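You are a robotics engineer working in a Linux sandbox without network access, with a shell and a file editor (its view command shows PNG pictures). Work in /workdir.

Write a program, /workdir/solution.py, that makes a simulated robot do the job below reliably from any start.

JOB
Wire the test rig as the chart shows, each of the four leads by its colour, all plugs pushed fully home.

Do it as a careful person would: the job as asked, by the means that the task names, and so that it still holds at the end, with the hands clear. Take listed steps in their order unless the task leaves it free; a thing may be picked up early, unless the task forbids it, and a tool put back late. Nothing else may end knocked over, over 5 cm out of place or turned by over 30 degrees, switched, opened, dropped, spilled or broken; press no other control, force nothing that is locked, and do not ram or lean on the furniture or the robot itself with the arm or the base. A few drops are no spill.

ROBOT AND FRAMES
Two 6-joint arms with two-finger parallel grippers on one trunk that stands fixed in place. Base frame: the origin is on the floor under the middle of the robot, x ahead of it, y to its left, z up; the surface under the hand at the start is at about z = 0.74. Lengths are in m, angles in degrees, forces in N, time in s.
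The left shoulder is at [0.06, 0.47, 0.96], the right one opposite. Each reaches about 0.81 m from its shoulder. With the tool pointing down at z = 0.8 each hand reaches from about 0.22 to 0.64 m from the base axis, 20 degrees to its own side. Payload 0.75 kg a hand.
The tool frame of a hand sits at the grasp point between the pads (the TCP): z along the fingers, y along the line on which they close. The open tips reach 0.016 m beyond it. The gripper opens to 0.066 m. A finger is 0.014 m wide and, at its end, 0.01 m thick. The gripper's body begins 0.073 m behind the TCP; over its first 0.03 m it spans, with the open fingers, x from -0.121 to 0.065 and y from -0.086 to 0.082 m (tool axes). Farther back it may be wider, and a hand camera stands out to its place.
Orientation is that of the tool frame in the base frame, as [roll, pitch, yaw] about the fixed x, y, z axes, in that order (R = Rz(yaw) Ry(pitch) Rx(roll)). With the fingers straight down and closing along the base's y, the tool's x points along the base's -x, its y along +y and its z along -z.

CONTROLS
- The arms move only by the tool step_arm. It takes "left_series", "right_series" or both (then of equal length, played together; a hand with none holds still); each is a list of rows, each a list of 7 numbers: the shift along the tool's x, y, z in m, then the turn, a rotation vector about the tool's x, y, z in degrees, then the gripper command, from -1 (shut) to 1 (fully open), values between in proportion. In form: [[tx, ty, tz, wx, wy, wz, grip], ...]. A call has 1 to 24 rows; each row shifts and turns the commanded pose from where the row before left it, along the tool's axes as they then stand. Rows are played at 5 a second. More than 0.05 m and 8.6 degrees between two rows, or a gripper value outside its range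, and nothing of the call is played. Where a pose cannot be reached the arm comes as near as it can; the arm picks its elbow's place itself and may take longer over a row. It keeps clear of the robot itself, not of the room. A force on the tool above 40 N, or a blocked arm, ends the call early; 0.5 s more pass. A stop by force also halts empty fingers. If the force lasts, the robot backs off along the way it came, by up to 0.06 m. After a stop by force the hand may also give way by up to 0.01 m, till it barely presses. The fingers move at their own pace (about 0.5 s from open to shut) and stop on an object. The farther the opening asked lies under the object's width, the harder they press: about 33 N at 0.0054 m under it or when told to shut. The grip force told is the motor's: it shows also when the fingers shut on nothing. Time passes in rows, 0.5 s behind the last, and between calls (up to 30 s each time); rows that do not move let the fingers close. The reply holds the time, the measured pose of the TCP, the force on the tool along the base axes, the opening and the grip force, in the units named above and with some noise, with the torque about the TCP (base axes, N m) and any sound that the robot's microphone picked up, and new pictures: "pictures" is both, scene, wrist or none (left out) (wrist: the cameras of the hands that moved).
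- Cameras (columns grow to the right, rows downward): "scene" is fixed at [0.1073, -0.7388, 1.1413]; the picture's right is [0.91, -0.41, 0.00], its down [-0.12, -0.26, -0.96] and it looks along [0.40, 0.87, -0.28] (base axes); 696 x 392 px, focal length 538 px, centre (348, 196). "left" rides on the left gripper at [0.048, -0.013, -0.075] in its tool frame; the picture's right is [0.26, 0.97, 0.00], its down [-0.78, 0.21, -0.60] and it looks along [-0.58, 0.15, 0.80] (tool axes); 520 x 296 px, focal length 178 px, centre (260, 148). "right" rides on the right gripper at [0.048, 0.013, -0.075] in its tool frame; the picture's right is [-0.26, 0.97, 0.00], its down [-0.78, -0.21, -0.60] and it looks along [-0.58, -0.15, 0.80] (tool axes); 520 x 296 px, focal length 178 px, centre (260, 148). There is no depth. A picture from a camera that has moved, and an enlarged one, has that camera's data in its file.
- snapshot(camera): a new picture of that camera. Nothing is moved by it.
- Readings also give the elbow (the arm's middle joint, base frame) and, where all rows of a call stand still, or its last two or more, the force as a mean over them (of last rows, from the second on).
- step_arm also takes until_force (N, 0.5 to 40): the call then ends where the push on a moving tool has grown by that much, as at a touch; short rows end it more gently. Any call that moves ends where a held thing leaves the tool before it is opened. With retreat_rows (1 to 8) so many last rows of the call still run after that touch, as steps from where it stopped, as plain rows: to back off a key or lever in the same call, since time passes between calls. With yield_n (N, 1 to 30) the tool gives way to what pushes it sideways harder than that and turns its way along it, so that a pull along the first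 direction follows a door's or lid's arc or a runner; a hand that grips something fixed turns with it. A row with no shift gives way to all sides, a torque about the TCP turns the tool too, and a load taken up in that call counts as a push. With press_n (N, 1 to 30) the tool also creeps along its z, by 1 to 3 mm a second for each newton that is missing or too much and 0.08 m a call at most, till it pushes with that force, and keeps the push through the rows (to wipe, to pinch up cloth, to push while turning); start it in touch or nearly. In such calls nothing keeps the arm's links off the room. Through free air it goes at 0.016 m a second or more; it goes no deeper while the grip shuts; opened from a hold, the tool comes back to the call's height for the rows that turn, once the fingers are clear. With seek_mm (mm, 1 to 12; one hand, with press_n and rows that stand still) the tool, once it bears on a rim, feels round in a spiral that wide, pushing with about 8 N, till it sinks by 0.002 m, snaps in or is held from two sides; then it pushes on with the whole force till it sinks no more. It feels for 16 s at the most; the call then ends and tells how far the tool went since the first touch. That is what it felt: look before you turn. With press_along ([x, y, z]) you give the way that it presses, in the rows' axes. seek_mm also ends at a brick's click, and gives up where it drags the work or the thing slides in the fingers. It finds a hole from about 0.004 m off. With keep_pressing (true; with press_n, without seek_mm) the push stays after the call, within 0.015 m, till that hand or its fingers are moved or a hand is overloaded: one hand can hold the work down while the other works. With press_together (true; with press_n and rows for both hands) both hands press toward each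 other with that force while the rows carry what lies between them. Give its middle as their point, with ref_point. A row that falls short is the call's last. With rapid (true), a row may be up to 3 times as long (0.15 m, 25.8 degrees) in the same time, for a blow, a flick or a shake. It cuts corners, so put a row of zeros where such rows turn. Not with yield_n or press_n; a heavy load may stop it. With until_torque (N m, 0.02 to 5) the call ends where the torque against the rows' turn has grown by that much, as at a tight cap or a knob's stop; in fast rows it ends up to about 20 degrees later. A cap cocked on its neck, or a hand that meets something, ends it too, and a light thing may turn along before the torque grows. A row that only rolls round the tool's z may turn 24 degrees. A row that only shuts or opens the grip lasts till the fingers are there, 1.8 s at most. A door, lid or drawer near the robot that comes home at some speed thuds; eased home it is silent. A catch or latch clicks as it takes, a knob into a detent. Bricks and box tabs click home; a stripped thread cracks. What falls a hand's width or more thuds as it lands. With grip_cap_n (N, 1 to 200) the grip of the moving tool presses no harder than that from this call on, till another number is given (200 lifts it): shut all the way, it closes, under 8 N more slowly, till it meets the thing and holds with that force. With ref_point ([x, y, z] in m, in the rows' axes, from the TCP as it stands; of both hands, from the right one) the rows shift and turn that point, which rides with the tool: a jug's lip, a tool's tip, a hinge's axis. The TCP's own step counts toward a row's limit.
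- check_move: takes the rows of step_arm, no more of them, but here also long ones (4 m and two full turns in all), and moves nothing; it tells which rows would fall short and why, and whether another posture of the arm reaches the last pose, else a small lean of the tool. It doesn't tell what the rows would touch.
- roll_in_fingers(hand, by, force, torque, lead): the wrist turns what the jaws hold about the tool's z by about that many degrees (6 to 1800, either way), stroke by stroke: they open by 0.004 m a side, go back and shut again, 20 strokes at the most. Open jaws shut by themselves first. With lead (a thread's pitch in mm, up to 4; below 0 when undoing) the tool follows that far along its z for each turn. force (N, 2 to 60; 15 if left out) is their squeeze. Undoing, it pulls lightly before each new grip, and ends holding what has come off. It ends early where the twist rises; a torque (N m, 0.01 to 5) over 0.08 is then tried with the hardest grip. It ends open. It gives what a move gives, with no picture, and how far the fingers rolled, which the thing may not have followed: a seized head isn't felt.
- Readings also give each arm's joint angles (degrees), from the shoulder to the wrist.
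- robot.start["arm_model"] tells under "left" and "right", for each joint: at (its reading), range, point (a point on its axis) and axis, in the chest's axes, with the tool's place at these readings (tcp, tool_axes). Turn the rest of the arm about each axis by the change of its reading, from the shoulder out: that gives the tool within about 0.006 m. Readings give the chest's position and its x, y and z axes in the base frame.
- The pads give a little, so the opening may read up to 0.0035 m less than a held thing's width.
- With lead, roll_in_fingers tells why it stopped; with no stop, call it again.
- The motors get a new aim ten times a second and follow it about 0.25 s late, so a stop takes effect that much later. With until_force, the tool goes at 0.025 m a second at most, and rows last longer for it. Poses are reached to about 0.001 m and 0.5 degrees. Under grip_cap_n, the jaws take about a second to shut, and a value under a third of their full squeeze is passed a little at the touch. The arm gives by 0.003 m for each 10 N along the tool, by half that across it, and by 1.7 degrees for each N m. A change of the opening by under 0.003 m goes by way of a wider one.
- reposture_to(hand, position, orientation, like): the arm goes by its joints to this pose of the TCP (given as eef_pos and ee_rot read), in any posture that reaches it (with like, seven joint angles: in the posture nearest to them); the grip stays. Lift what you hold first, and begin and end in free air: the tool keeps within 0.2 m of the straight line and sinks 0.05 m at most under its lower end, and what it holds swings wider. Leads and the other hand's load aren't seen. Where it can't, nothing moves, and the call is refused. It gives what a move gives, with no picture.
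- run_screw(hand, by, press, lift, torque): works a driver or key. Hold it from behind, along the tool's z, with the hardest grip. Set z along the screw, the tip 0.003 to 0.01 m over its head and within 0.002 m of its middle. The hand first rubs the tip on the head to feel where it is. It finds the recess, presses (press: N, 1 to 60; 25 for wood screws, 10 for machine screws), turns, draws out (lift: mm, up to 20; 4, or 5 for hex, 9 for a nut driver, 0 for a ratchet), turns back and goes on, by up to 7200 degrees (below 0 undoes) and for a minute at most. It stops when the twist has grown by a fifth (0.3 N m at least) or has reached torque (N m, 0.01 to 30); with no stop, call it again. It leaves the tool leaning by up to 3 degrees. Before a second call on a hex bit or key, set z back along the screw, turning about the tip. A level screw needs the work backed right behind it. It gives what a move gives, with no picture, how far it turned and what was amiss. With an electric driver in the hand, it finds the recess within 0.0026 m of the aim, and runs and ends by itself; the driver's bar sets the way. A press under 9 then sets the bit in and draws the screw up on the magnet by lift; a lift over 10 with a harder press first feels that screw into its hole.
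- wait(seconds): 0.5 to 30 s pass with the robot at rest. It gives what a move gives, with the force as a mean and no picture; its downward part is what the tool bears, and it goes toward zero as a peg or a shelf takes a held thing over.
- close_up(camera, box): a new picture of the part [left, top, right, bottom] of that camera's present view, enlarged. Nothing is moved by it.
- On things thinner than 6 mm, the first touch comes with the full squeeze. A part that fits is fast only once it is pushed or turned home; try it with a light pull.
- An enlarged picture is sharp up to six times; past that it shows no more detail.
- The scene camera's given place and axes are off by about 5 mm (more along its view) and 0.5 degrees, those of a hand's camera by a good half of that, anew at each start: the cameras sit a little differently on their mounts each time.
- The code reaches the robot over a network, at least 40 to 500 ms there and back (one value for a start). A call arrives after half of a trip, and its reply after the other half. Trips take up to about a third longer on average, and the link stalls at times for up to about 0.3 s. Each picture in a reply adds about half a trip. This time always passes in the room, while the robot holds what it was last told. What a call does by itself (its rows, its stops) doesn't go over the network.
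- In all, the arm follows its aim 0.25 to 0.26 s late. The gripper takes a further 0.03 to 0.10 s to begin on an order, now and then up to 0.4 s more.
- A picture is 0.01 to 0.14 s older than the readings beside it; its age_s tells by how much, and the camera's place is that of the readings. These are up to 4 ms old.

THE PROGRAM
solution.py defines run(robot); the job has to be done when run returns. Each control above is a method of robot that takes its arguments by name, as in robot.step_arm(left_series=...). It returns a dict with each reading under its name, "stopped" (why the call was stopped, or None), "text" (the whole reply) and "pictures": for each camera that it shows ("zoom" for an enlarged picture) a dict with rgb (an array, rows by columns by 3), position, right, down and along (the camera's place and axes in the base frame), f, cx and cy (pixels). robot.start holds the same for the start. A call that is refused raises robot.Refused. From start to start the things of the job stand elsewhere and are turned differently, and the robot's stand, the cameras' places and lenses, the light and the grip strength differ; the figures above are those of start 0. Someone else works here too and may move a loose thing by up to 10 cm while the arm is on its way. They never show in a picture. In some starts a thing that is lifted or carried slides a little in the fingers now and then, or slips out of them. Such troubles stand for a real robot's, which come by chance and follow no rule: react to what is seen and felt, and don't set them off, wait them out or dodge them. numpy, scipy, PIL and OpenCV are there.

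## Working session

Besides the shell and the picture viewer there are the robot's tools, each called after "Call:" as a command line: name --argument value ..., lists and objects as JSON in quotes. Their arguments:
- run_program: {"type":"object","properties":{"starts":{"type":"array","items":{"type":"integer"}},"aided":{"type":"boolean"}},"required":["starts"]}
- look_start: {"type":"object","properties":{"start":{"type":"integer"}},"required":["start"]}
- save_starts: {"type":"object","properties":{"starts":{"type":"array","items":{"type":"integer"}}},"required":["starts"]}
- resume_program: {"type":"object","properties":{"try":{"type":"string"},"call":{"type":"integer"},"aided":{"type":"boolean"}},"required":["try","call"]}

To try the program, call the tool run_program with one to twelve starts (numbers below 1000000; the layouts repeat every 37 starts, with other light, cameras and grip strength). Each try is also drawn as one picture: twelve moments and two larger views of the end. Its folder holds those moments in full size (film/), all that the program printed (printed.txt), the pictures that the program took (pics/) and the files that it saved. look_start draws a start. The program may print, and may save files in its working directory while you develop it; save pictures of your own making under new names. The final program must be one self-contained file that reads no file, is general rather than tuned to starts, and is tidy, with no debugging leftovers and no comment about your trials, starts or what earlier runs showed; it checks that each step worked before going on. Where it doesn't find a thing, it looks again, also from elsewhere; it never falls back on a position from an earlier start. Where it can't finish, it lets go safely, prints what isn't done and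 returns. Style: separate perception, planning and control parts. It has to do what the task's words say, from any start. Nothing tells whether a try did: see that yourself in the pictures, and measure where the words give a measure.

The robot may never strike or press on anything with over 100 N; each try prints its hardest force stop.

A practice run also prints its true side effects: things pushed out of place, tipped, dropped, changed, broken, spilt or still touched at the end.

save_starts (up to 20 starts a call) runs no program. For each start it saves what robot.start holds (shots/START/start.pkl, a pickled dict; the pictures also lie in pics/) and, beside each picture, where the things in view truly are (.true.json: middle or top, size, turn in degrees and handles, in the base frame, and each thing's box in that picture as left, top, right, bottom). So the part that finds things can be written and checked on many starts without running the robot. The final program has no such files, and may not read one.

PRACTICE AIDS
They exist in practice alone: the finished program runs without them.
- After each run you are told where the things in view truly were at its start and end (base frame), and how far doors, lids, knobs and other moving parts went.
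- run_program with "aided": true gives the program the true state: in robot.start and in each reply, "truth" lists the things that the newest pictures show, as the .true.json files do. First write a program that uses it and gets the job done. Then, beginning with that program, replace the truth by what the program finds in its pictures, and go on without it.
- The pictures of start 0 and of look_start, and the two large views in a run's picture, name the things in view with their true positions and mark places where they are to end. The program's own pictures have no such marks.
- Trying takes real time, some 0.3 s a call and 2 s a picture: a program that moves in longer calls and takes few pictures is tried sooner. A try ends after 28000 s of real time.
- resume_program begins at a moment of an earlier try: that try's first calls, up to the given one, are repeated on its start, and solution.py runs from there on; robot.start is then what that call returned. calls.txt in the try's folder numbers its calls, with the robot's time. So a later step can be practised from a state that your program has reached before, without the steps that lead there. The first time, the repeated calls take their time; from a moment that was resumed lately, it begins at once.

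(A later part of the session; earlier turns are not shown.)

```bash
cd /workdir; grep -n '^c\(0\|1\|2\|3\|4\|5\|6\|7\|8\|9\|98\|99\|10[0-9]\|15[5-9]\|16[0-3]\|18[0-9]\|19[4-9]\|20[0-7]\) ' runs/029_start72/trace.txt | cut -c1-220; ls runs/029_start72/ov | sed -n 1,60p | tr '\n' ' '
```

```text
1:c0 mount left True [ 48.6 -12.8 -75.8]
2:c0 mount right True [ 48.9  13.3 -75.2]
3:c1    r 11 tcp(-179.6,-518.4,260.6 y1 p-0.1 r1) lead [-0.3 -3.1  3.9] F [4.5 1.4 1. ] o66.1 q1/77  
4:c1 > look_from left (-210.0,160.0,200.0 y165 p19.4 r175)
5:c2    l 5 tcp(-208.7,160.8,200.2 y-15 p-19.1 r5) lead [-2.4 -0.2  4.3] F [ 3.5 -2.7 -0.1] o66.0 q-19/52  
6:c3    l 1 tcp(-209.3,160.7,199.2 y-15 p-19.5 r5) lead [-1.1  0.4  5.3] F [ 3.2 -3.4 -0.9] o66.0 q-20/51  
7:c3    loc 0.60 197 [ 7.7 -8.2  8.  -0.5 -1.5 -4.5]
8:c3 = look_from -> True
9:c4 = loose_plugs -> [rb(-112.9,134.1,4.6 y-38 p0.0 r0) s0.99 room20/20, bb(-41.3,106.2,4.6 y2 p0.2 r-0) s0.98 room20/20, bb(-37.7,41.5,4.6 y2 p0.2 r0) s0.98 room20/20, rb(-151.5,82.2,4.7 y-37 p0.1 r-0) s0.96 room14/20]
10:c4 > look_from left (-210.0,-40.0,200.0 y165 p19.4 r175)
11:c5    l 6 tcp(-209.2,-37.9,201.2 y-15 p-19.9 r5) lead [-2.  -3.6 -3.1] F [-1.9  5.1 -1.2] o66.0 q-21/65  
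12:c6    l 1 tcp(-209.5,-39.3,200.3 y-15 p-19.9 r5) lead [-1.3 -0.9 -2.5] F [-2.4  5.8 -0.8] o66.0 q-21/65  
13:c6    loc 0.66 321 [ 2.8 -1.9  3.3  0.1  0.4  0. ]
14:c6 = look_from -> True
15:c7 = loose_plugs -> [rb(-150.9,87.6,4.7 y-39 p-0.0 r-1) s1.00 room15/20, bb(-38.5,44.1,4.5 y2 p0.1 r0) s0.99 room20/20, bb(-41.6,108.3,4.6 y1 p0.1 r-0) s0.98 room20/20, wn(-119.3,-77.8,3.3 y8 p0.0 r0) s0.97 room20/20,
16:c8    l 11 tcp(-189.0,314.7,258.3 y0 p-0.3 r-1) lead [4.7 4.1 9.5] F [ 0.8 -0.9 -2.9] o66.0 q1/77  
17:c8 > look_from right (-210.0,-230.0,200.0 y-165 p19.4 r-175)
18:c9    r 9 tcp(-206.5,-230.9,202.9 y14 p-19.8 r-5) lead [-2.9  3.5 -3.5] F [-1.7 -5.5 -0.6] o66.1 q-21/60  
153:c98 = loose_plugs -> []
154:c98 = choose_move -> [ww(-127.2,-12.1,4.1 y8 p0.0 r0) s0.97 room20/20, DC SUPPLY USB, False]
155:c98 = plan -> grasp left lean25 back19 ease11
156:c99    r 7 tcp(-177.6,-520.2,259.9 y1 p-0.3 r0) lead [ 1.2 -0.6 -0.5] F [-5.1 -1.5 -2. ] o65.7 q-3/78  
157:c100    l 12 tcp(-158.4,-11.4,81.7 y8 p-24.9 r1) lead [-1.6 -3.2  1. ] F [-1.2  1.3  2.1] o36.1 q-33/48  
158:c101    l 1 tcp(-159.1,-12.0,80.9 y8 p-24.9 r1) lead [-1.4  1.  -2.9] F [-0.9  1.9  3. ] o36.1 q-33/48  
159:c101    loc 0.52 108 [-3.7 -0.6 -2.3 -0.2  0.6 -0.7]
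160:c101    loc 0.53 109 [-3.7 -0.6 -2.3 -0.3  0.6 -0.7]
161:c102 = loose_plugs -> [ww(-113.9,-8.2,4.1 y9 p0.0 r-0) s0.83 room20/20]
162:c102 = look_closer -> ww(-113.9,-8.2,4.1 y9 p0.0 r-0) s0.83 room20/20
163:c102 = plan -> grasp left lean25 back19 ease12
164:c102 > pick left ww(-113.9,-8.2,4.1 y9 p0.0 r-0) s0.83 room20/20 (-19.0,0.0,13.4 y180 p25.0 r180)
165:c103    l 5 tcp(-131.0,-11.4,36.0 y9 p-25.0 r0) lead [-0.1  0.2 -2.1] F [-1.7  4.   2.8] o23.8 q-35/43  
166:c103 > lower left (-132.7,-11.1,14.5 y-171 p25.0 r180)
167:c104    l 1 tcp(-131.9,-12.0,32.1 y9 p-25.0 r0) lead [-5.4  4.1 -5.4] F [ 0.6 -0.5  1.5] o23.8 q-36/43  
168:c105    l 1 tcp(-133.0,-10.9,28.1 y9 p-24.9 r0) lead [-4.9  3.6 -5.4] F [ 0.3 -1.   2.1] o23.8 q-36/42  
169:c106    l 1 tcp(-133.6,-11.2,26.6 y8 p-24.9 r0) lead [-4.2  3.7 -7.8] F [-3.   3.2  6.8] o24.4 q-36/42  
170:c106 !! pick the fingers came down on something
171:c106 > let_go left
172:c107    l 1 tcp(-133.9,-9.8,26.5 y8 p-24.9 r1) lead [ 0.1 -2.6 12.1] F [ 1.7 -2.9 -2.2] o24.0 q-36/42  
173:c108    l 1 tcp(-134.4,-9.4,27.1 y8 p-24.7 r1) lead [ 0.6 -3.  11.5] F [ 0.8 -1.8 -3.6] o34.2 q-36/43  
174:c109    l 7 tcp(-144.3,-11.0,103.4 y8 p-24.6 r1) lead [ 1.  -3.1 14. ] F [-0.5  0.  -3. ] o34.2 q-30/52  
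175:c109 > look_from left (-239.0,-13.8,200.0 y165 p19.4 r175)
245:c155 = loose_plugs -> [rb(-149.3,87.3,4.6 y-39 p0.0 r-1) s0.99 room15/20 under-black, rb(-110.5,138.6,4.7 y-39 p-0.0 r-0) s0.99 room20/20, bb(-38.1,44.3,4.6 y2 p0.1 r0) s0.99 room20/20, bb(-41.2,108.6,4.5 y1 p0.1 r-0
246:c155 = choose_move -> [ww(-121.6,1.0,4.1 y50 p0.0 r0) s0.87 room20/20, DC SUPPLY USB, False]
247:c155 = plan -> grasp left lean25 back19 ease12
248:c156    l 12 tcp(-141.5,-22.0,83.6 y50 p-25.1 r0) lead [-0.   2.9 -2.7] F [-0.2 -0.9  1.3] o36.2 q-25/74  
249:c157    l 1 tcp(-141.5,-22.1,82.6 y50 p-25.1 r0) lead [-0.2  3.7 -4.5] F [-0.2 -0.4  2.2] o36.2 q-25/74  
250:c157    loc 0.81 205 [-2.5 -3.7 -3.4  0.7  0.9 -0.2]
251:c158 = loose_plugs -> [ww(-122.1,8.5,4.2 y53 p-0.0 r-0) s0.81 room20/20]
252:c158 = look_closer -> ww(-122.1,8.5,4.2 y53 p-0.0 r-0) s0.81 room20/20
253:c158 = plan -> grasp left lean25 back19 ease12
254:c158 > pick left ww(-122.1,8.5,4.2 y53 p-0.0 r-0) s0.81 room20/20 (-19.0,0.0,13.4 y180 p25.0 r180)
255:c159    l 4 tcp(-132.5,-6.5,37.7 y53 p-25.1 r0) lead [-1.8  4.4 -7.1] F [ 0.4 -0.9  2.5] o24.1 q-26/67  
256:c159 > lower left (-133.4,-6.7,14.6 y-127 p25.0 r180)
257:c160    l 1 tcp(-132.0,-6.2,34.0 y54 p-25.2 r-0) lead [-4.8  2.3 -7.3] F [2.1 0.  5.1] o24.1 q-26/67  
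258:c161    l 1 tcp(-134.2,-6.0,28.8 y53 p-25.2 r0) lead [-3.7  1.7 -6.2] F [-2.3  2.9  1.9] o24.1 q-26/67  
259:c162    l 1 tcp(-134.5,-6.8,27.5 y53 p-25.3 r0) lead [-1.   3.5 -8.8] F [-2.4  3.4  9.8] o24.6 q-26/66  
260:c162 !! pick the fingers came down on something
261:c162 > let_go left
262:c163    l 1 tcp(-135.4,-5.9,27.1 y53 p-25.2 r1) lead [ 2.4 -1.1 12.9] F [ 3.6 -5.9 -2.8] o23.7 q-26/66  
293:c180 = loose_plugs -> [rb(-150.1,85.9,4.7 y-39 p0.0 r-0) s0.99 room15/20 under-black, rb(-111.3,137.5,4.6 y-39 p-0.0 r-1) s0.98 room20/20, bb(-41.5,108.0,4.6 y2 p0.1 r-0) s0.98 room20/20, bb(-38.8,43.2,4.5 y2 p0.1 r0
294:c180 = choose_move -> [rb(-111.3,137.5,4.6 y-39 p-0.0 r-1) s0.98 room20/20, BOOT JIG +, False]
295:c180 = plan -> grasp left lean5 back19 ease9
296:c181    l 7 tcp(-133.5,157.0,87.0 y-39 p-4.9 r-1) lead [-4.9  2.7 -5.7] F [ 1.3 -1.1  2.2] o29.2 q1/41  
297:c182    l 1 tcp(-133.0,157.5,86.4 y-39 p-4.9 r-1) lead [-4.1  2.  -4.6] F [-0.4  0.2  2.1] o29.2 q1/41  
298:c182    loc 0.22 46 [-0.3  0.7  0.8 -0.2 -0.5 -0.2]
299:c182    loc 0.83 203 [-5.1  0.8 -2.6  1.7  1.5 -0.1]
300:c183 = loose_plugs -> [rb(-109.6,130.0,4.8 y-38 p-0.1 r-1) s0.89 room2/20]
301:c183 = look_closer -> rb(-109.6,130.0,4.8 y-38 p-0.1 r-1) s0.89 room2/20
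302:c183 = plan -> grasp left lean5 back19 ease9
303:c183 > pick left rb(-109.6,130.0,4.8 y-38 p-0.1 r-1) s0.89 room2/20 (-19.0,0.0,11.9 y180 p5.0 r180)
304:c184    l 5 tcp(-125.9,140.2,39.9 y-38 p-5.2 r-0) lead [ 1.9 -0.7 -5.2] F [-2.5  2.6  2.1] o16.0 q1/34  
305:c184 > lower left (-125.1,141.0,13.7 y142 p5.0 r180)
306:c185    l 1 tcp(-124.5,138.7,34.7 y-37 p-5.0 r-0) lead [ 2.2  3.1 -4. ] F [-2.4  1.2  2.9] o16.0 q1/33  
307:c186    l 1 tcp(-125.1,141.3,29.8 y-37 p-5.0 r0) lead [-2.8  5.6 -5.8] F [ 0.1 -0.3  1.4] o16.0 q0/32  
308:c187    l 1 tcp(-126.1,141.3,26.6 y-38 p-5.0 r0) lead [-2.3  4.8 -6.6] F [1.3 0.2 3.1] o16.0 q1/32  
309:c188    l 1 tcp(-126.6,141.0,24.0 y-38 p-5.0 r-0) lead [ 4.2  1.4 -5.4] F [-8.4  6.5 11.9] o16.0 q1/31  
310:c188 !! pick the fingers came down on something
311:c188 > let_go left
312:c189    l 1 tcp(-127.3,139.9,26.2 y-38 p-4.9 r-0) lead [ 5.9 -1.9 10. ] F [ 1.2 -1.6 -3.6] o16.0 q2/32  
320:c194 = loose_plugs -> [bb(-41.6,105.9,4.6 y3 p0.2 r-0) s0.99 room20/20, rb(-114.9,130.9,4.6 y-39 p0.1 r-0) s0.99 room20/20, rb(-151.6,80.9,4.6 y-37 p0.1 r0) s0.96 room14/20 under-black, ww(-130.3,-1.2,4.0 y61 p-0.1 r
321:c194 = choose_move -> [bb(-38.8,43.2,4.5 y2 p0.1 r0) s0.97 room20/20, DC SUPPLY -, False]
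322:c194 = plan -> grasp left lean25 back19 ease12
323:c195    l 7 tcp(-76.7,42.5,85.7 y1 p-24.6 r0) lead [ 5.6  3.1 -3.9] F [-2.   2.   1.3] o28.8 q-30/39  
324:c196    l 1 tcp(-76.0,43.3,84.2 y1 p-24.6 r1) lead [ 0.5  2.7 -4.6] F [-1.   0.8  2.5] o28.8 q-31/39  
325:c196    loc 0.15 44 [-0.4 -1.5 -0.9 -0.3  0.3 -0.3]
326:c196    loc 0.90 230 [-4.6 -1.7 -3.  -0.3  1.4 -0.8]
327:c197 = loose_plugs -> [bb(-36.7,43.3,4.6 y2 p0.3 r-2) s1.00 room20/20]
328:c197 = look_closer -> bb(-36.7,43.3,4.6 y2 p0.3 r-2) s1.00 room20/20
329:c197 = plan -> grasp left lean25 back19 ease12
330:c197 > pick left bb(-36.7,43.3,4.6 y2 p0.3 r-2) s1.00 room20/20 (-19.0,0.0,12.8 y180 p25.0 r180)
331:c198    l 5 tcp(-53.0,41.3,36.8 y3 p-25.2 r0) lead [-1.2  1.4 -3.3] F [-2.9  3.1  3.1] o17.1 q-36/35  
332:c198 > lower left (-55.6,42.5,14.4 y-178 p25.0 r180)
333:c199    l 1 tcp(-54.9,43.6,31.3 y2 p-25.0 r0) lead [-5.3  4.  -5.3] F [ 0.8 -1.4  1.7] o17.1 q-37/34  
334:c200    l 1 tcp(-55.1,43.0,27.9 y2 p-24.6 r-0) lead [-3.4 -2.3 -2.2] F [-2.7  3.3  1.5] o17.1 q-36/34  
335:c201    l 1 tcp(-54.8,41.3,24.9 y2 p-24.5 r-0) lead [-4.1 -1.  -3.2] F [-2.9  2.3  2.5] o17.1 q-36/34  
336:c202    l 1 tcp(-55.8,40.8,22.2 y2 p-24.9 r0) lead [-7.8  4.3 -7.9] F [ 1.  -0.9  5.7] o17.0 q-37/33  
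337:c203    l 1 tcp(-55.4,40.2,22.4 y2 p-25.1 r0) lead [ -6.6   8.3 -10.6] F [ 0.8 -0.8 10.3] o17.1 q-37/33  
338:c204    l 2 tcp(-55.7,42.1,24.8 y2 p-24.6 r0) lead [ 1.6  0.9 14.4] F [ 0.2 -0.6 -3.2] o17.1 q-36/34  
339:c204 > lower left (-55.6,42.5,23.4 y-178 p25.0 r180)
340:c205    l 1 tcp(-56.3,43.1,23.8 y2 p-24.7 r0) lead [ 0.4  1.8 11.8] F [ 3.1 -3.4 -2.6] o17.1 q-37/34  
341:c206    l 1 tcp(-56.9,43.1,23.8 y2 p-24.7 r0) lead [ 0.9  1.8 11.8] F [ 3.7 -4.6  0. ] o8.6 q-37/34  
342:c206 > insert left DC SUPPLY -
343:c207    l 8 tip(-15.7,1.6,50.5 y0 p-0.0 r-0) lead [-0.5  0.5 -3.9] F [-3.3  4.3  1.9] o8.6 q-30/45  
0003_001locate.jpg 0004_002find.jpg 0006_003locate.jpg 0007_004find.jpg 0010_005locate.jpg 0011_006find.jpg 0013_007locate.jpg 0014_008find.jpg 0029_009locate.jpg 0030_010fit_held.jpg 0036_011locate.jpg 0037_012fit_held.jpg 0053_013locate.jpg 0054_014find.jpg 0056_015locate.jpg 0057_016find.jpg 0073_017locate.jpg 0074_018fit_held.jpg 0080_019locate.jpg 0081_020fit_held.jpg 0097_021locate.jpg 0098_022find.jpg 0101_023locate.jpg 0101_024locate.jpg 0102_025find.jpg 0111_026locate.jpg 0112_027find.jpg 0115_028locate.jpg 0116_029find.jpg 0132_030locate.jpg 0133_031fit_held.jpg 0138_032locate.jpg 0139_033fit_held.jpg 0154_034locate.jpg 0155_035find.jpg 0157_036locate.jpg 0158_037find.jpg 0167_038locate.jpg 0168_039find.jpg 0170_040locate.jpg 0179_041locate.jpg 0180_042find.jpg 0182_043locate.jpg 0182_044locate.jpg 0183_045find.jpg 0193_046locate.jpg 0194_047find.jpg 0196_048locate.jpg 0196_049locate.jpg 0197_050find.jpg 0208_051locate.jpg 0209_052fit_held.jpg 0209_053fit_held.jpg 0213_054locate.jpg 0214_055fit_held.jpg 0214_056fit_held.jpg 0229_057locate.jpg 0230_058find.jpg 0232_059locate.jpg 0233_060find.jpg 
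```

```bash
cd /workdir; cat dev/src/k_kinematics.py; cat dev/src/c_fit.py
```

```text
# ======================================================================================
# Planning: what an arm can reach, and where it truly is
# ======================================================================================

MOVING_JOINTS = [0, 1, 3, 4, 5, 6]
FINGERS_DOWN = np.diag([-1.0, 1.0, -1.0])


def tool_axes(yaw, lean):
    """Fingers down, leaning forward by `lean` along the heading `yaw`."""
    return turn((0, 0, yaw)) @ turn((0, -lean, 0)) @ FINGERS_DOWN


def angle_about(axis, start, end):
    start, end = start - axis * (start @ axis), end - axis * (end @ axis)
    return np.arctan2(axis @ np.cross(start, end), start @ end)


class Kinematics:
    def __init__(self, start, side):
        model, chest = start["arm_model"][side], np.array([0, 0, start["chest position"][2]])
        self.rest, self.limits = (np.array(model[key])[MOVING_JOINTS] * DEG for key in ("at", "range"))
        self.points = np.array(model["point"])[MOVING_JOINTS] + chest
        self.axes = unit(np.array(model["axis"])[MOVING_JOINTS])
        self.tool = square_frame(model["tcp"] + chest, np.array(model["tool_axes"]).T)

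    def chain(self, joints):
        """The tool's pose and Jacobian at these joint angles."""
        pose, axes, points = np.eye(4), [], []
        for axis, point, angle in zip(self.axes, self.points, joints - self.rest):
            axes.append(pose[:3, :3] @ axis)
            points.append(carry(pose, point))
            rotation = turn(axis * angle)
            pose = pose @ frame(point - rotation @ point, rotation)
        pose = pose @ self.tool
        return pose, np.c_[np.cross(axes, pose[:3, 3] - points), axes].T

    def joints(self, pose):
        """Joint angles for a tool pose, elbow up and wrist unflipped; None beyond the arm's length."""
        shoulder, elbow, wrist = self.points[[1, 2, 4]]
        axes, change = self.axes, np.zeros(6)
        reach = carry(pose @ inverse(self.tool), wrist) - shoulder
        upper, fore = elbow - shoulder, wrist - elbow
        bend = (reach @ reach - upper @ upper - fore @ fore) / (2 * np.linalg.norm(upper) * np.linalg.norm(fore))
        if abs(bend) > 1:
            return None
        change[0] = angle_about(axes[0], wrist - shoulder, reach)
        change[2] = np.arccos(bend) - angle_about(axes[2], upper, fore)
        swing, fold = turn(axes[0] * change[0]), turn(axes[2] * change[2])
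        change[1] = angle_about(axes[1], upper + fold @ fore, swing.T @ reach)
        left = (swing @ turn(axes[1] * change[1]) @ fold).T @ pose[:3, :3] @ self.tool[:3, :3].T
        pointing = self.tool[:3, 2]
        change[3] = angle_about(axes[3], pointing, left @ pointing)
        change[4] = np.arccos(np.clip(left @ pointing @ unit(fore), -1, 1)) - np.arccos(pointing @ unit(fore))
        left = (turn(axes[3] * change[3]) @ turn(axes[4] * change[4])).T @ left
        change[5] = angle_about(axes[5], axes[4], left @ axes[4])
        return wrap(self.rest + change)

    def margin(self, pose):
        """How far a pose is from joint limits, a straight elbow and a straight or flipped wrist, as an angle."""
        joints = self.joints(pose)
        if joints is None:
            return -1.0
        return min((joints - self.limits[:, 0]).min(), (self.limits[:, 1] - joints).min(),
                   joints[2] - 12 * DEG, joints[4] - 12 * DEG, 115 * DEG - abs(joints[3]))


class Calibration:
    """Kalman estimate of where the tool truly is in the rig's frame, given its reading.

    States: six joint offsets, the error of the rig's place and heading, and a six-vector
    for what is left, which fades as the tool travels. A `rough` rig pose is trusted less.
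    """
    LEFTOVER = spread(1.5, 0.7) ** 2

    def __init__(self, kinematics, rig, rough=False):
        self.kinematics, self.rig = kinematics, rig
        self.state, self.last = np.zeros(16), None
        offsets = np.array([0.8, 1, 1, 2.2, 2.2, 2.2]) * DEG
        place, yaw = (20 * MM, 4 * DEG) if rough else (10 * MM, 0.7 * DEG)
        self.covariance = np.diag(np.r_[offsets, place, place, 3 * MM, yaw, np.sqrt(self.LEFTOVER)] ** 2)

    def memory(self, reading):
        if self.last is None:
            return 0.0
        return 0.9 * np.exp(-np.linalg.norm(gap(reading, self.last) / spread(200, 40)))

    def effect(self, reading):
        joints = self.kinematics.joints(reading)
        jacobian = self.kinematics.chain(self.kinematics.rest if joints is None else joints)[1]
        about_rig = np.r_[np.cross((0, 0, 1), reading[:3, 3] - self.rig[:3, 3]), 0, 0, 1]
        return np.c_[jacobian, np.eye(6)[:, :3], about_rig, np.eye(6)]

    def forecast(self, reading):
        kept = np.r_[np.ones(10), np.full(6, self.memory(reading))]
        fresh = np.diag(np.r_[np.zeros(10), self.LEFTOVER] * (1 - kept ** 2))
        return self.state * kept, self.covariance * np.outer(kept, kept) + fresh

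    def true_pose(self, reading):
        return inverse(self.rig) @ moved(reading, self.effect(reading) @ self.forecast(reading)[0])

    def uncertainty(self, reading):
        effect = self.effect(reading)
        return effect @ self.forecast(reading)[1] @ effect.T

    def reading_for(self, pose, rounds=3):
        reading = self.rig @ pose
        for _ in range(rounds):
            reading = moved(reading, gap(self.rig @ pose, self.rig @ self.true_pose(reading)))
        return reading

    def update(self, reading, pose, remaining):
        """Take in a pose that was fitted with `uncertainty` as its prior; `remaining` is the fit's covariance."""
        effect, before = self.effect(reading), self.uncertainty(reading)
        state, covariance = self.forecast(reading)
        gain = covariance @ effect.T @ np.linalg.inv(before)
        self.state = state + gain @ (gap(self.rig @ pose, reading) - effect @ state)
        self.covariance, self.last = covariance - gain @ (before - remaining) @ gain.T, reading
# ======================================================================================
# Perception: pictures, and fitting a model's edges to them
# ======================================================================================

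class Picture:
    """A colour-balanced picture. Points are given in the camera's frame."""

    def __init__(self, data, gains=1.0):
        self.rgb = (np.asarray(data["rgb"], np.float32) * gains).astype(np.float32)
        self.focal, self.centre = data["f"], np.array([data["cx"], data["cy"]])
        self.given_pose = square_frame(data["position"], np.array([data["right"], data["down"], data["along"]]).T)
        self.size = np.array(self.rgb.shape[1::-1])
        self.hidden = np.zeros(self.rgb.shape[:2], np.float32)

    def project(self, points):
        return points[..., :2] / np.maximum(points[..., 2:], 1e-3) * self.focal + self.centre

    def outline(self, points):
        return cv2.convexHull(np.round(self.project(points).clip(-9999, 9999) - 0.5).astype(np.int32))

    def hide(self, solids, margin):
        """Set aside what lies behind these convex solids."""
        self.hidden[:] = 0
        for corners in solids:
            outline = self.outline(corners)
            cv2.fillConvexPoly(self.hidden, outline, 1)
            cv2.polylines(self.hidden, [outline], True, 1, max(1, int(2 * margin * self.focal)))

    def shows(self, pixels):
        return sample(self.hidden, pixels, 1) < 0.01


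def sample(image, pixels, outside=0):
    """Bilinear values of an image at pixel places of any shape."""
    places = np.asarray(pixels, np.float32).reshape(-1, 2) - 0.5
    count = len(places)
    places = np.concatenate([places, np.zeros((1024 - count % 1024, 2), np.float32)]).reshape(-1, 1024, 2)
    values = cv2.remap(image, places, None, cv2.INTER_LINEAR, borderValue=(outside,) * 4)
    return values.reshape(-1, *image.shape[2:])[:count].reshape(pixels.shape[:-1] + image.shape[2:])


def mark_pixels(picture, pose, marks):
    """Pixel, unit normal and half width in the picture of each mark of a model at `pose`."""
    pixels = picture.project(carry(pose, marks.point))
    along = unit(picture.project(carry(pose, marks.point + 1e-5 * marks.along)) - pixels)
    normal = along[:, ::-1] * (1, -1)
    scale = ((picture.project(carry(pose, marks.point + 1e-5 * marks.side)) - pixels) * normal).sum(1) / 1e-5
    return pixels, normal * np.where(scale < 0, -1, 1)[:, None], np.abs(scale) * marks.width / 2


def find_marks(picture, pose, marks, reach):
    """Search across each mark for its edge. Returns the marks in view, their pixels, normals and weights."""
    pixels, normal, half = mark_pixels(picture, pose, marks)
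    seen = picture.shows(pixels + 2 * normal) & picture.shows(pixels - 2 * normal)
    narrow_search = reach <= np.maximum(2.5, 2.2 * MM * picture.focal / carry(pose, marks.point)[:, 2])
    seen &= (marks.width == 0) | (half > 0.15) & narrow_search
    marks, pixels, normal, half = pick(marks, seen), pixels[seen], normal[seen], np.maximum(half[seen], 1)
    step = max(0.5, reach / 16)
    offsets = np.arange(-reach - step, reach + 1.5 * step, step)
    smooth = cv2.GaussianBlur(picture.rgb, (0, 0), 0.6)
    along = normal[:, None, ::-1] * (1, -1)

    def colour(shift):
        places = pixels[:, None] + (offsets + shift)[..., None] * normal[:, None]
        return sum(sample(smooth, places + k * along, np.nan) for k in (-1, 0, 1)) / 3

    def rise(shift):
        change = colour(shift + 1) - colour(shift - 1)
        return np.where(marks.tint.any(1)[:, None], (change * marks.tint[:, None]).sum(-1), np.abs(change).mean(-1))

    up, down = rise(-half[:, None]), -rise(half[:, None])
    response = np.where(marks.width[:, None] > 0, up + down - 0.6 * np.abs(up - down), rise(0))
    response = np.nan_to_num(response) * picture.shows(pixels[:, None] + offsets[:, None] * normal[:, None])
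    inner = response[:, 1:-1]
    peaks = np.where((inner >= response[:, :-2]) & (inner > response[:, 2:]), inner.clip(0), 0)
    best = (np.sqrt(peaks) * (1 - 0.5 * (offsets[1:-1] / reach) ** 2)).argmax(1)
    rows = np.arange(len(best))
    before, top, after = (response[rows, best + k] for k in range(3))
    offset = offsets[best + 1] + step * np.clip(0.5 * (before - after) / (before - 2 * top + after - 1e-6), -1, 1)
    return marks, pixels + offset[:, None] * normal, normal, np.clip((peaks[rows, best] - 4) / 12, 0, 1)


Fit = namedtuple("Fit", "pose share count covariance")


def fit_pose(pictures, model, pivot, guess, doubt, reaches, start=None):
    """Pose of a model in the camera's frame, from pictures that were taken in one place.

    The model may differ from `guess` by shifts and turns in the frame `pivot`; `doubt` is
    their spread or covariance. `model(picture, pose)` gives its marks, `reaches` the search
    widths as angles.
    """
    base = inverse(pivot) @ guess
    change = np.eye(4) if start is None else inverse(pivot) @ start @ inverse(base)
    prior = np.linalg.inv(doubt if doubt.ndim == 2 else np.diag(doubt ** 2))
    for reach in reaches:
        found = []
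        for picture in pictures:
            pose, pixels = pivot @ change @ base, max(2.0, reach * picture.focal)
            found.append((picture, pixels, *find_marks(picture, pose, model(picture, pose), pixels)))
        for _ in range(4):
            matrix, vector = prior.copy(), -prior @ gap(change, np.eye(4))
            matched = count = 0
            for picture, pixels, marks, target, normal, weight in found:
                local = carry(change @ base, marks.point)
                points = carry(pivot, local)
                miss = ((target - picture.project(points)) * normal).sum(1)
                slope = np.c_[normal, -(normal * points[:, :2]).sum(1) / points[:, 2]]
                slope = slope * picture.focal / points[:, 2:] @ pivot[:3, :3]
                rows = np.c_[slope, np.cross(local - change[:3, 3], slope)]
                noise = 0.8 + picture.focal / 500
                trust = weight / (1 + (miss / (0.3 * pixels)) ** 2) ** 2 / max(noise, 0.5 * pixels) ** 2
                matrix += rows.T * trust @ rows
                vector += rows.T * trust @ miss
                matched += ((np.abs(miss) < 0.8 * noise) & (weight > 0.2)).sum()
                count += len(miss)
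            change = moved(change, np.linalg.solve(matrix, vector))
    pose = pivot @ change @ base
    return Fit(square_frame(pose[:3, 3], pose[:3, :3]), matched / max(count, 1), matched, np.linalg.inv(matrix))


def edge_scores(picture, poses, marks, blur):
    """How well the step edges among the marks agree with the picture, for each of many poses."""
    marks = pick(marks, marks.width == 0)
    smooth = cv2.GaussianBlur(picture.rgb, (0, 0), blur)
    normal = mark_pixels(picture, poses[len(poses) // 2], marks)[1] * 1.5 * blur
    scores = []
    for chunk in np.array_split(poses, 1 + len(poses) // 400):
        pixels = picture.project(marks.point @ chunk[:, :3, :3].transpose(0, 2, 1) + chunk[:, None, :3, 3])
        inner, outer = ((sample(smooth, pixels + sign * normal, np.nan) * marks.tint).sum(-1) for sign in (-1, 1))
        contrast = np.nan_to_num((outer - inner) / (np.abs(outer) + np.abs(inner) + 30)).clip(-0.35, 0.35)
        scores.append((contrast * picture.shows(pixels)).mean(1) / 0.35)
    return np.concatenate(scores)


def guess_rig(picture):
    """The pose on the bench, in the base frame, at which the rig agrees best with a picture."""
    places = grid(np.arange(0.36, 0.68, 0.005), np.arange(-0.2, 0.42, 0.008), np.arange(-8, 9, 4) * DEG)
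    poses = np.array([flat(x, y, BENCH_Z, yaw) for x, y, yaw in places])
    scores = edge_scores(picture, inverse(picture.given_pose) @ poses, pick(RIG_MARKS, slice(0, None, 3)), 2.0)
    return poses[scores.argmax()]


def find_rig(picture):
    """The rig's pose in the base frame from the scene camera, or None."""
    guess = inverse(picture.given_pose) @ guess_rig(picture)
    fit = fit_pose([picture], lambda *_: RIG_MARKS, guess, guess, spread((15, 15, 6), (0.5, 0.5, 4)),
                   (0.012, 0.008, 0.005, 0.003))
    rig = picture.given_pose @ fit.pose
    return flat(rig[0, 3], rig[1, 3], BENCH_Z, heading(rig)) if fit.share > 0.3 else None
```

```bash
cd /workdir/runs/029_start72/ov; python -c "
import cv2,numpy as np
fs=['0003_001locate.jpg','0006_003locate.jpg','0101_024locate.jpg','0157_036locate.jpg','0182_044locate.jpg','0010_005locate.jpg']
im=[cv2.resize(cv2.imread(f),None,fx=1.6,fy=1.6,interpolation=cv2.INTER_CUBIC) for f in fs]
cv2.imwrite('/tmp/a.png',np.vstack([np.hstack(im[i:i+2]) for i in (0,2,4)]))"; grep -n 'loc ' ../trace.txt | cut -c1-100
```

```text
7:c3    loc 0.60 197 [ 7.7 -8.2  8.  -0.5 -1.5 -4.5]
13:c6    loc 0.66 321 [ 2.8 -1.9  3.3  0.1  0.4  0. ]
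20:c10    loc 0.86 202 [ 1.4 -5.9  1.7  2.5  2.2 -3.4]
27:c13    loc 0.88 176 [ 1.5 -3.1 -0.1  0.2  0.5  0.2]
50:c29    loc 0.92 217 [ 2.4 -2.   1.4  0.2  0.6 -0. ]
60:c36    loc 0.93 209 [ 0.1 -0.1  0.3 -0.1  0.1  0. ]
85:c53    loc 0.85 75 [-0.  -0.  -0.7  0.1  0.   0.1]
92:c56    loc 0.83 65 [-0.8 -0.5  0.2  0.1  0.2  0.2]
116:c73    loc 0.91 160 [ 0.1 -0.   0.9  0.1  0.3 -0.2]
126:c80    loc 0.86 144 [-0.1  0.3  0.1 -0.   0.1 -0.1]
151:c97    loc 0.93 82 [ 0.1  0.  -0.4  0.1 -0.3  0.1]
159:c101    loc 0.52 108 [-3.7 -0.6 -2.3 -0.2  0.6 -0.7]
160:c101    loc 0.53 109 [-3.7 -0.6 -2.3 -0.3  0.6 -0.7]
178:c111    loc 0.69 258 [ 0.8  0.5  2.3 -0.2  0.3 -0.3]
186:c115    loc 1.00 127 [-0.1 -0.7  0.7  0.3 -0.   0. ]
210:c132    loc 0.89 271 [ 0.3 -0.1  1.  -0.   0.6 -0. ]
219:c138    loc 0.85 259 [ 0.1 -0.3  0.3  0.1  0.1 -0. ]
243:c154    loc 0.62 234 [ 1.1  0.1  1.9 -0.   0.3 -0.1]
250:c157    loc 0.81 205 [-2.5 -3.7 -3.4  0.7  0.9 -0.2]
268:c167    loc 0.68 258 [ 0.   0.7  2.  -0.3 -0.1 -0.1]
276:c170    loc 1.00 97 [ 0.5  0.7 -2.3  0.4  0.3 -0. ]
291:c179    loc 0.64 239 [-0.1  0.6  2.1 -0.4 -0.1 -0.2]
298:c182    loc 0.22 46 [-0.3  0.7  0.8 -0.2 -0.5 -0.2]
299:c182    loc 0.83 203 [-5.1  0.8 -2.6  1.7  1.5 -0.1]
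318:c193    loc 0.62 196 [ 0.1  0.1  0.7 -0.6 -0.4 -0.1]
325:c196    loc 0.15 44 [-0.4 -1.5 -0.9 -0.3  0.3 -0.3]
326:c196    loc 0.90 230 [-4.6 -1.7 -3.  -0.3  1.4 -0.8]
345:c208    loc 0.86 315 [-1.1 -0.6 -2.7  0.1  0.  -0. ]
354:c213    loc 0.88 318 [-0.7 -0.5 -0.5 -0.1 -0.1 -0.1]
379:c229    loc 0.66 254 [ 0.2 -0.2  1.   0.1  0.   0.3]
386:c232    loc 0.74 193 [-1.2  1.4  1.4  0.1  0.8 -0.5]
405:c243    loc 0.64 293 [ 0.2  0.3  1.1 -0.5 -0.2  0.1]
412:c246    loc 0.78 211 [-1.2  1.7  1.2  0.2  1.  -0.3]
431:c257    loc 0.61 277 [ 0.1  0.5  0.9 -0.6 -0.1 -0.1]
438:c260    loc 0.74 159 [-0.4  0.3  0.   0.5  1.1 -0.1]
461:c275    loc 0.80 151 [-1.3 -0.7 -4.   0.8 -0.4  0.1]
472:c283    loc 0.93 132 [-0.2  0.3 -1.6  0.3 -0.1  0. ]
497:c299    loc 0.62 272 [ 0.3  0.3  1.3 -0.5  0.4 -0. ]
504:c302    loc 0.90 180 [ 0.1 -0.9 -1.5 -0.   0.6 -0.3]
525:c316    loc 0.87 179 [-0.2  0.2 -1.7  0.2 -0.1 -0. ]
536:c323    loc 0.82 138 [-0.6 -0.3 -0.6 -0.  -0.  -0.2]
559:c337    loc 0.60 229 [ 0.1 -0.   1.  -0.3  0.1  0.3]
566:c340    loc 0.84 150 [-0.6 -0.9  0.7 -0.5  0.3 -0.4]
592:c359    loc 0.71 306 [-0.3  0.4 -1.  -0.4  0.3 -0.4]
603:c367    loc 0.73 315 [-0.2 -0.6 -0.1 -0.1 -0.  -0.1]
629:c385    loc 0.64 241 [-0.5  0.1  1.4 -0.5  0.   0.1]
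637:c388    loc 0.62 215 [ 0.6  1.5 -0.  -0.2  0.5 -0.3]
667:c410    loc 0.61 273 [-0.3  0.4  1.7 -0.3  0.3  0. ]
674:c413    loc 0.73 251 [ 0.8  0.7 -1.  -0.1  0.4 -0.4]
696:c428    loc 0.83 170 [ 0.5  0.4 -1.4  0.   0.1 -0.2]
707:c436    loc 0.78 135 [-0.  -0.2 -0.6 -0.1  0.1 -0.1]
731:c451    loc 0.68 358 [-1.  -0.2 -1.7  0.6 -0.3  0.1]
739:c454    loc 0.65 439 [ 0.9  1.1 -0.8 -0.4 -0.3 -0.2]
749:c458    loc 0.68 378 [ 0.7 -0.6  0.5 -0.1  0.  -0.3]
757:c461    loc 0.75 263 [-0.1 -0.3 -0.6  0.   0.1  0.1]
```

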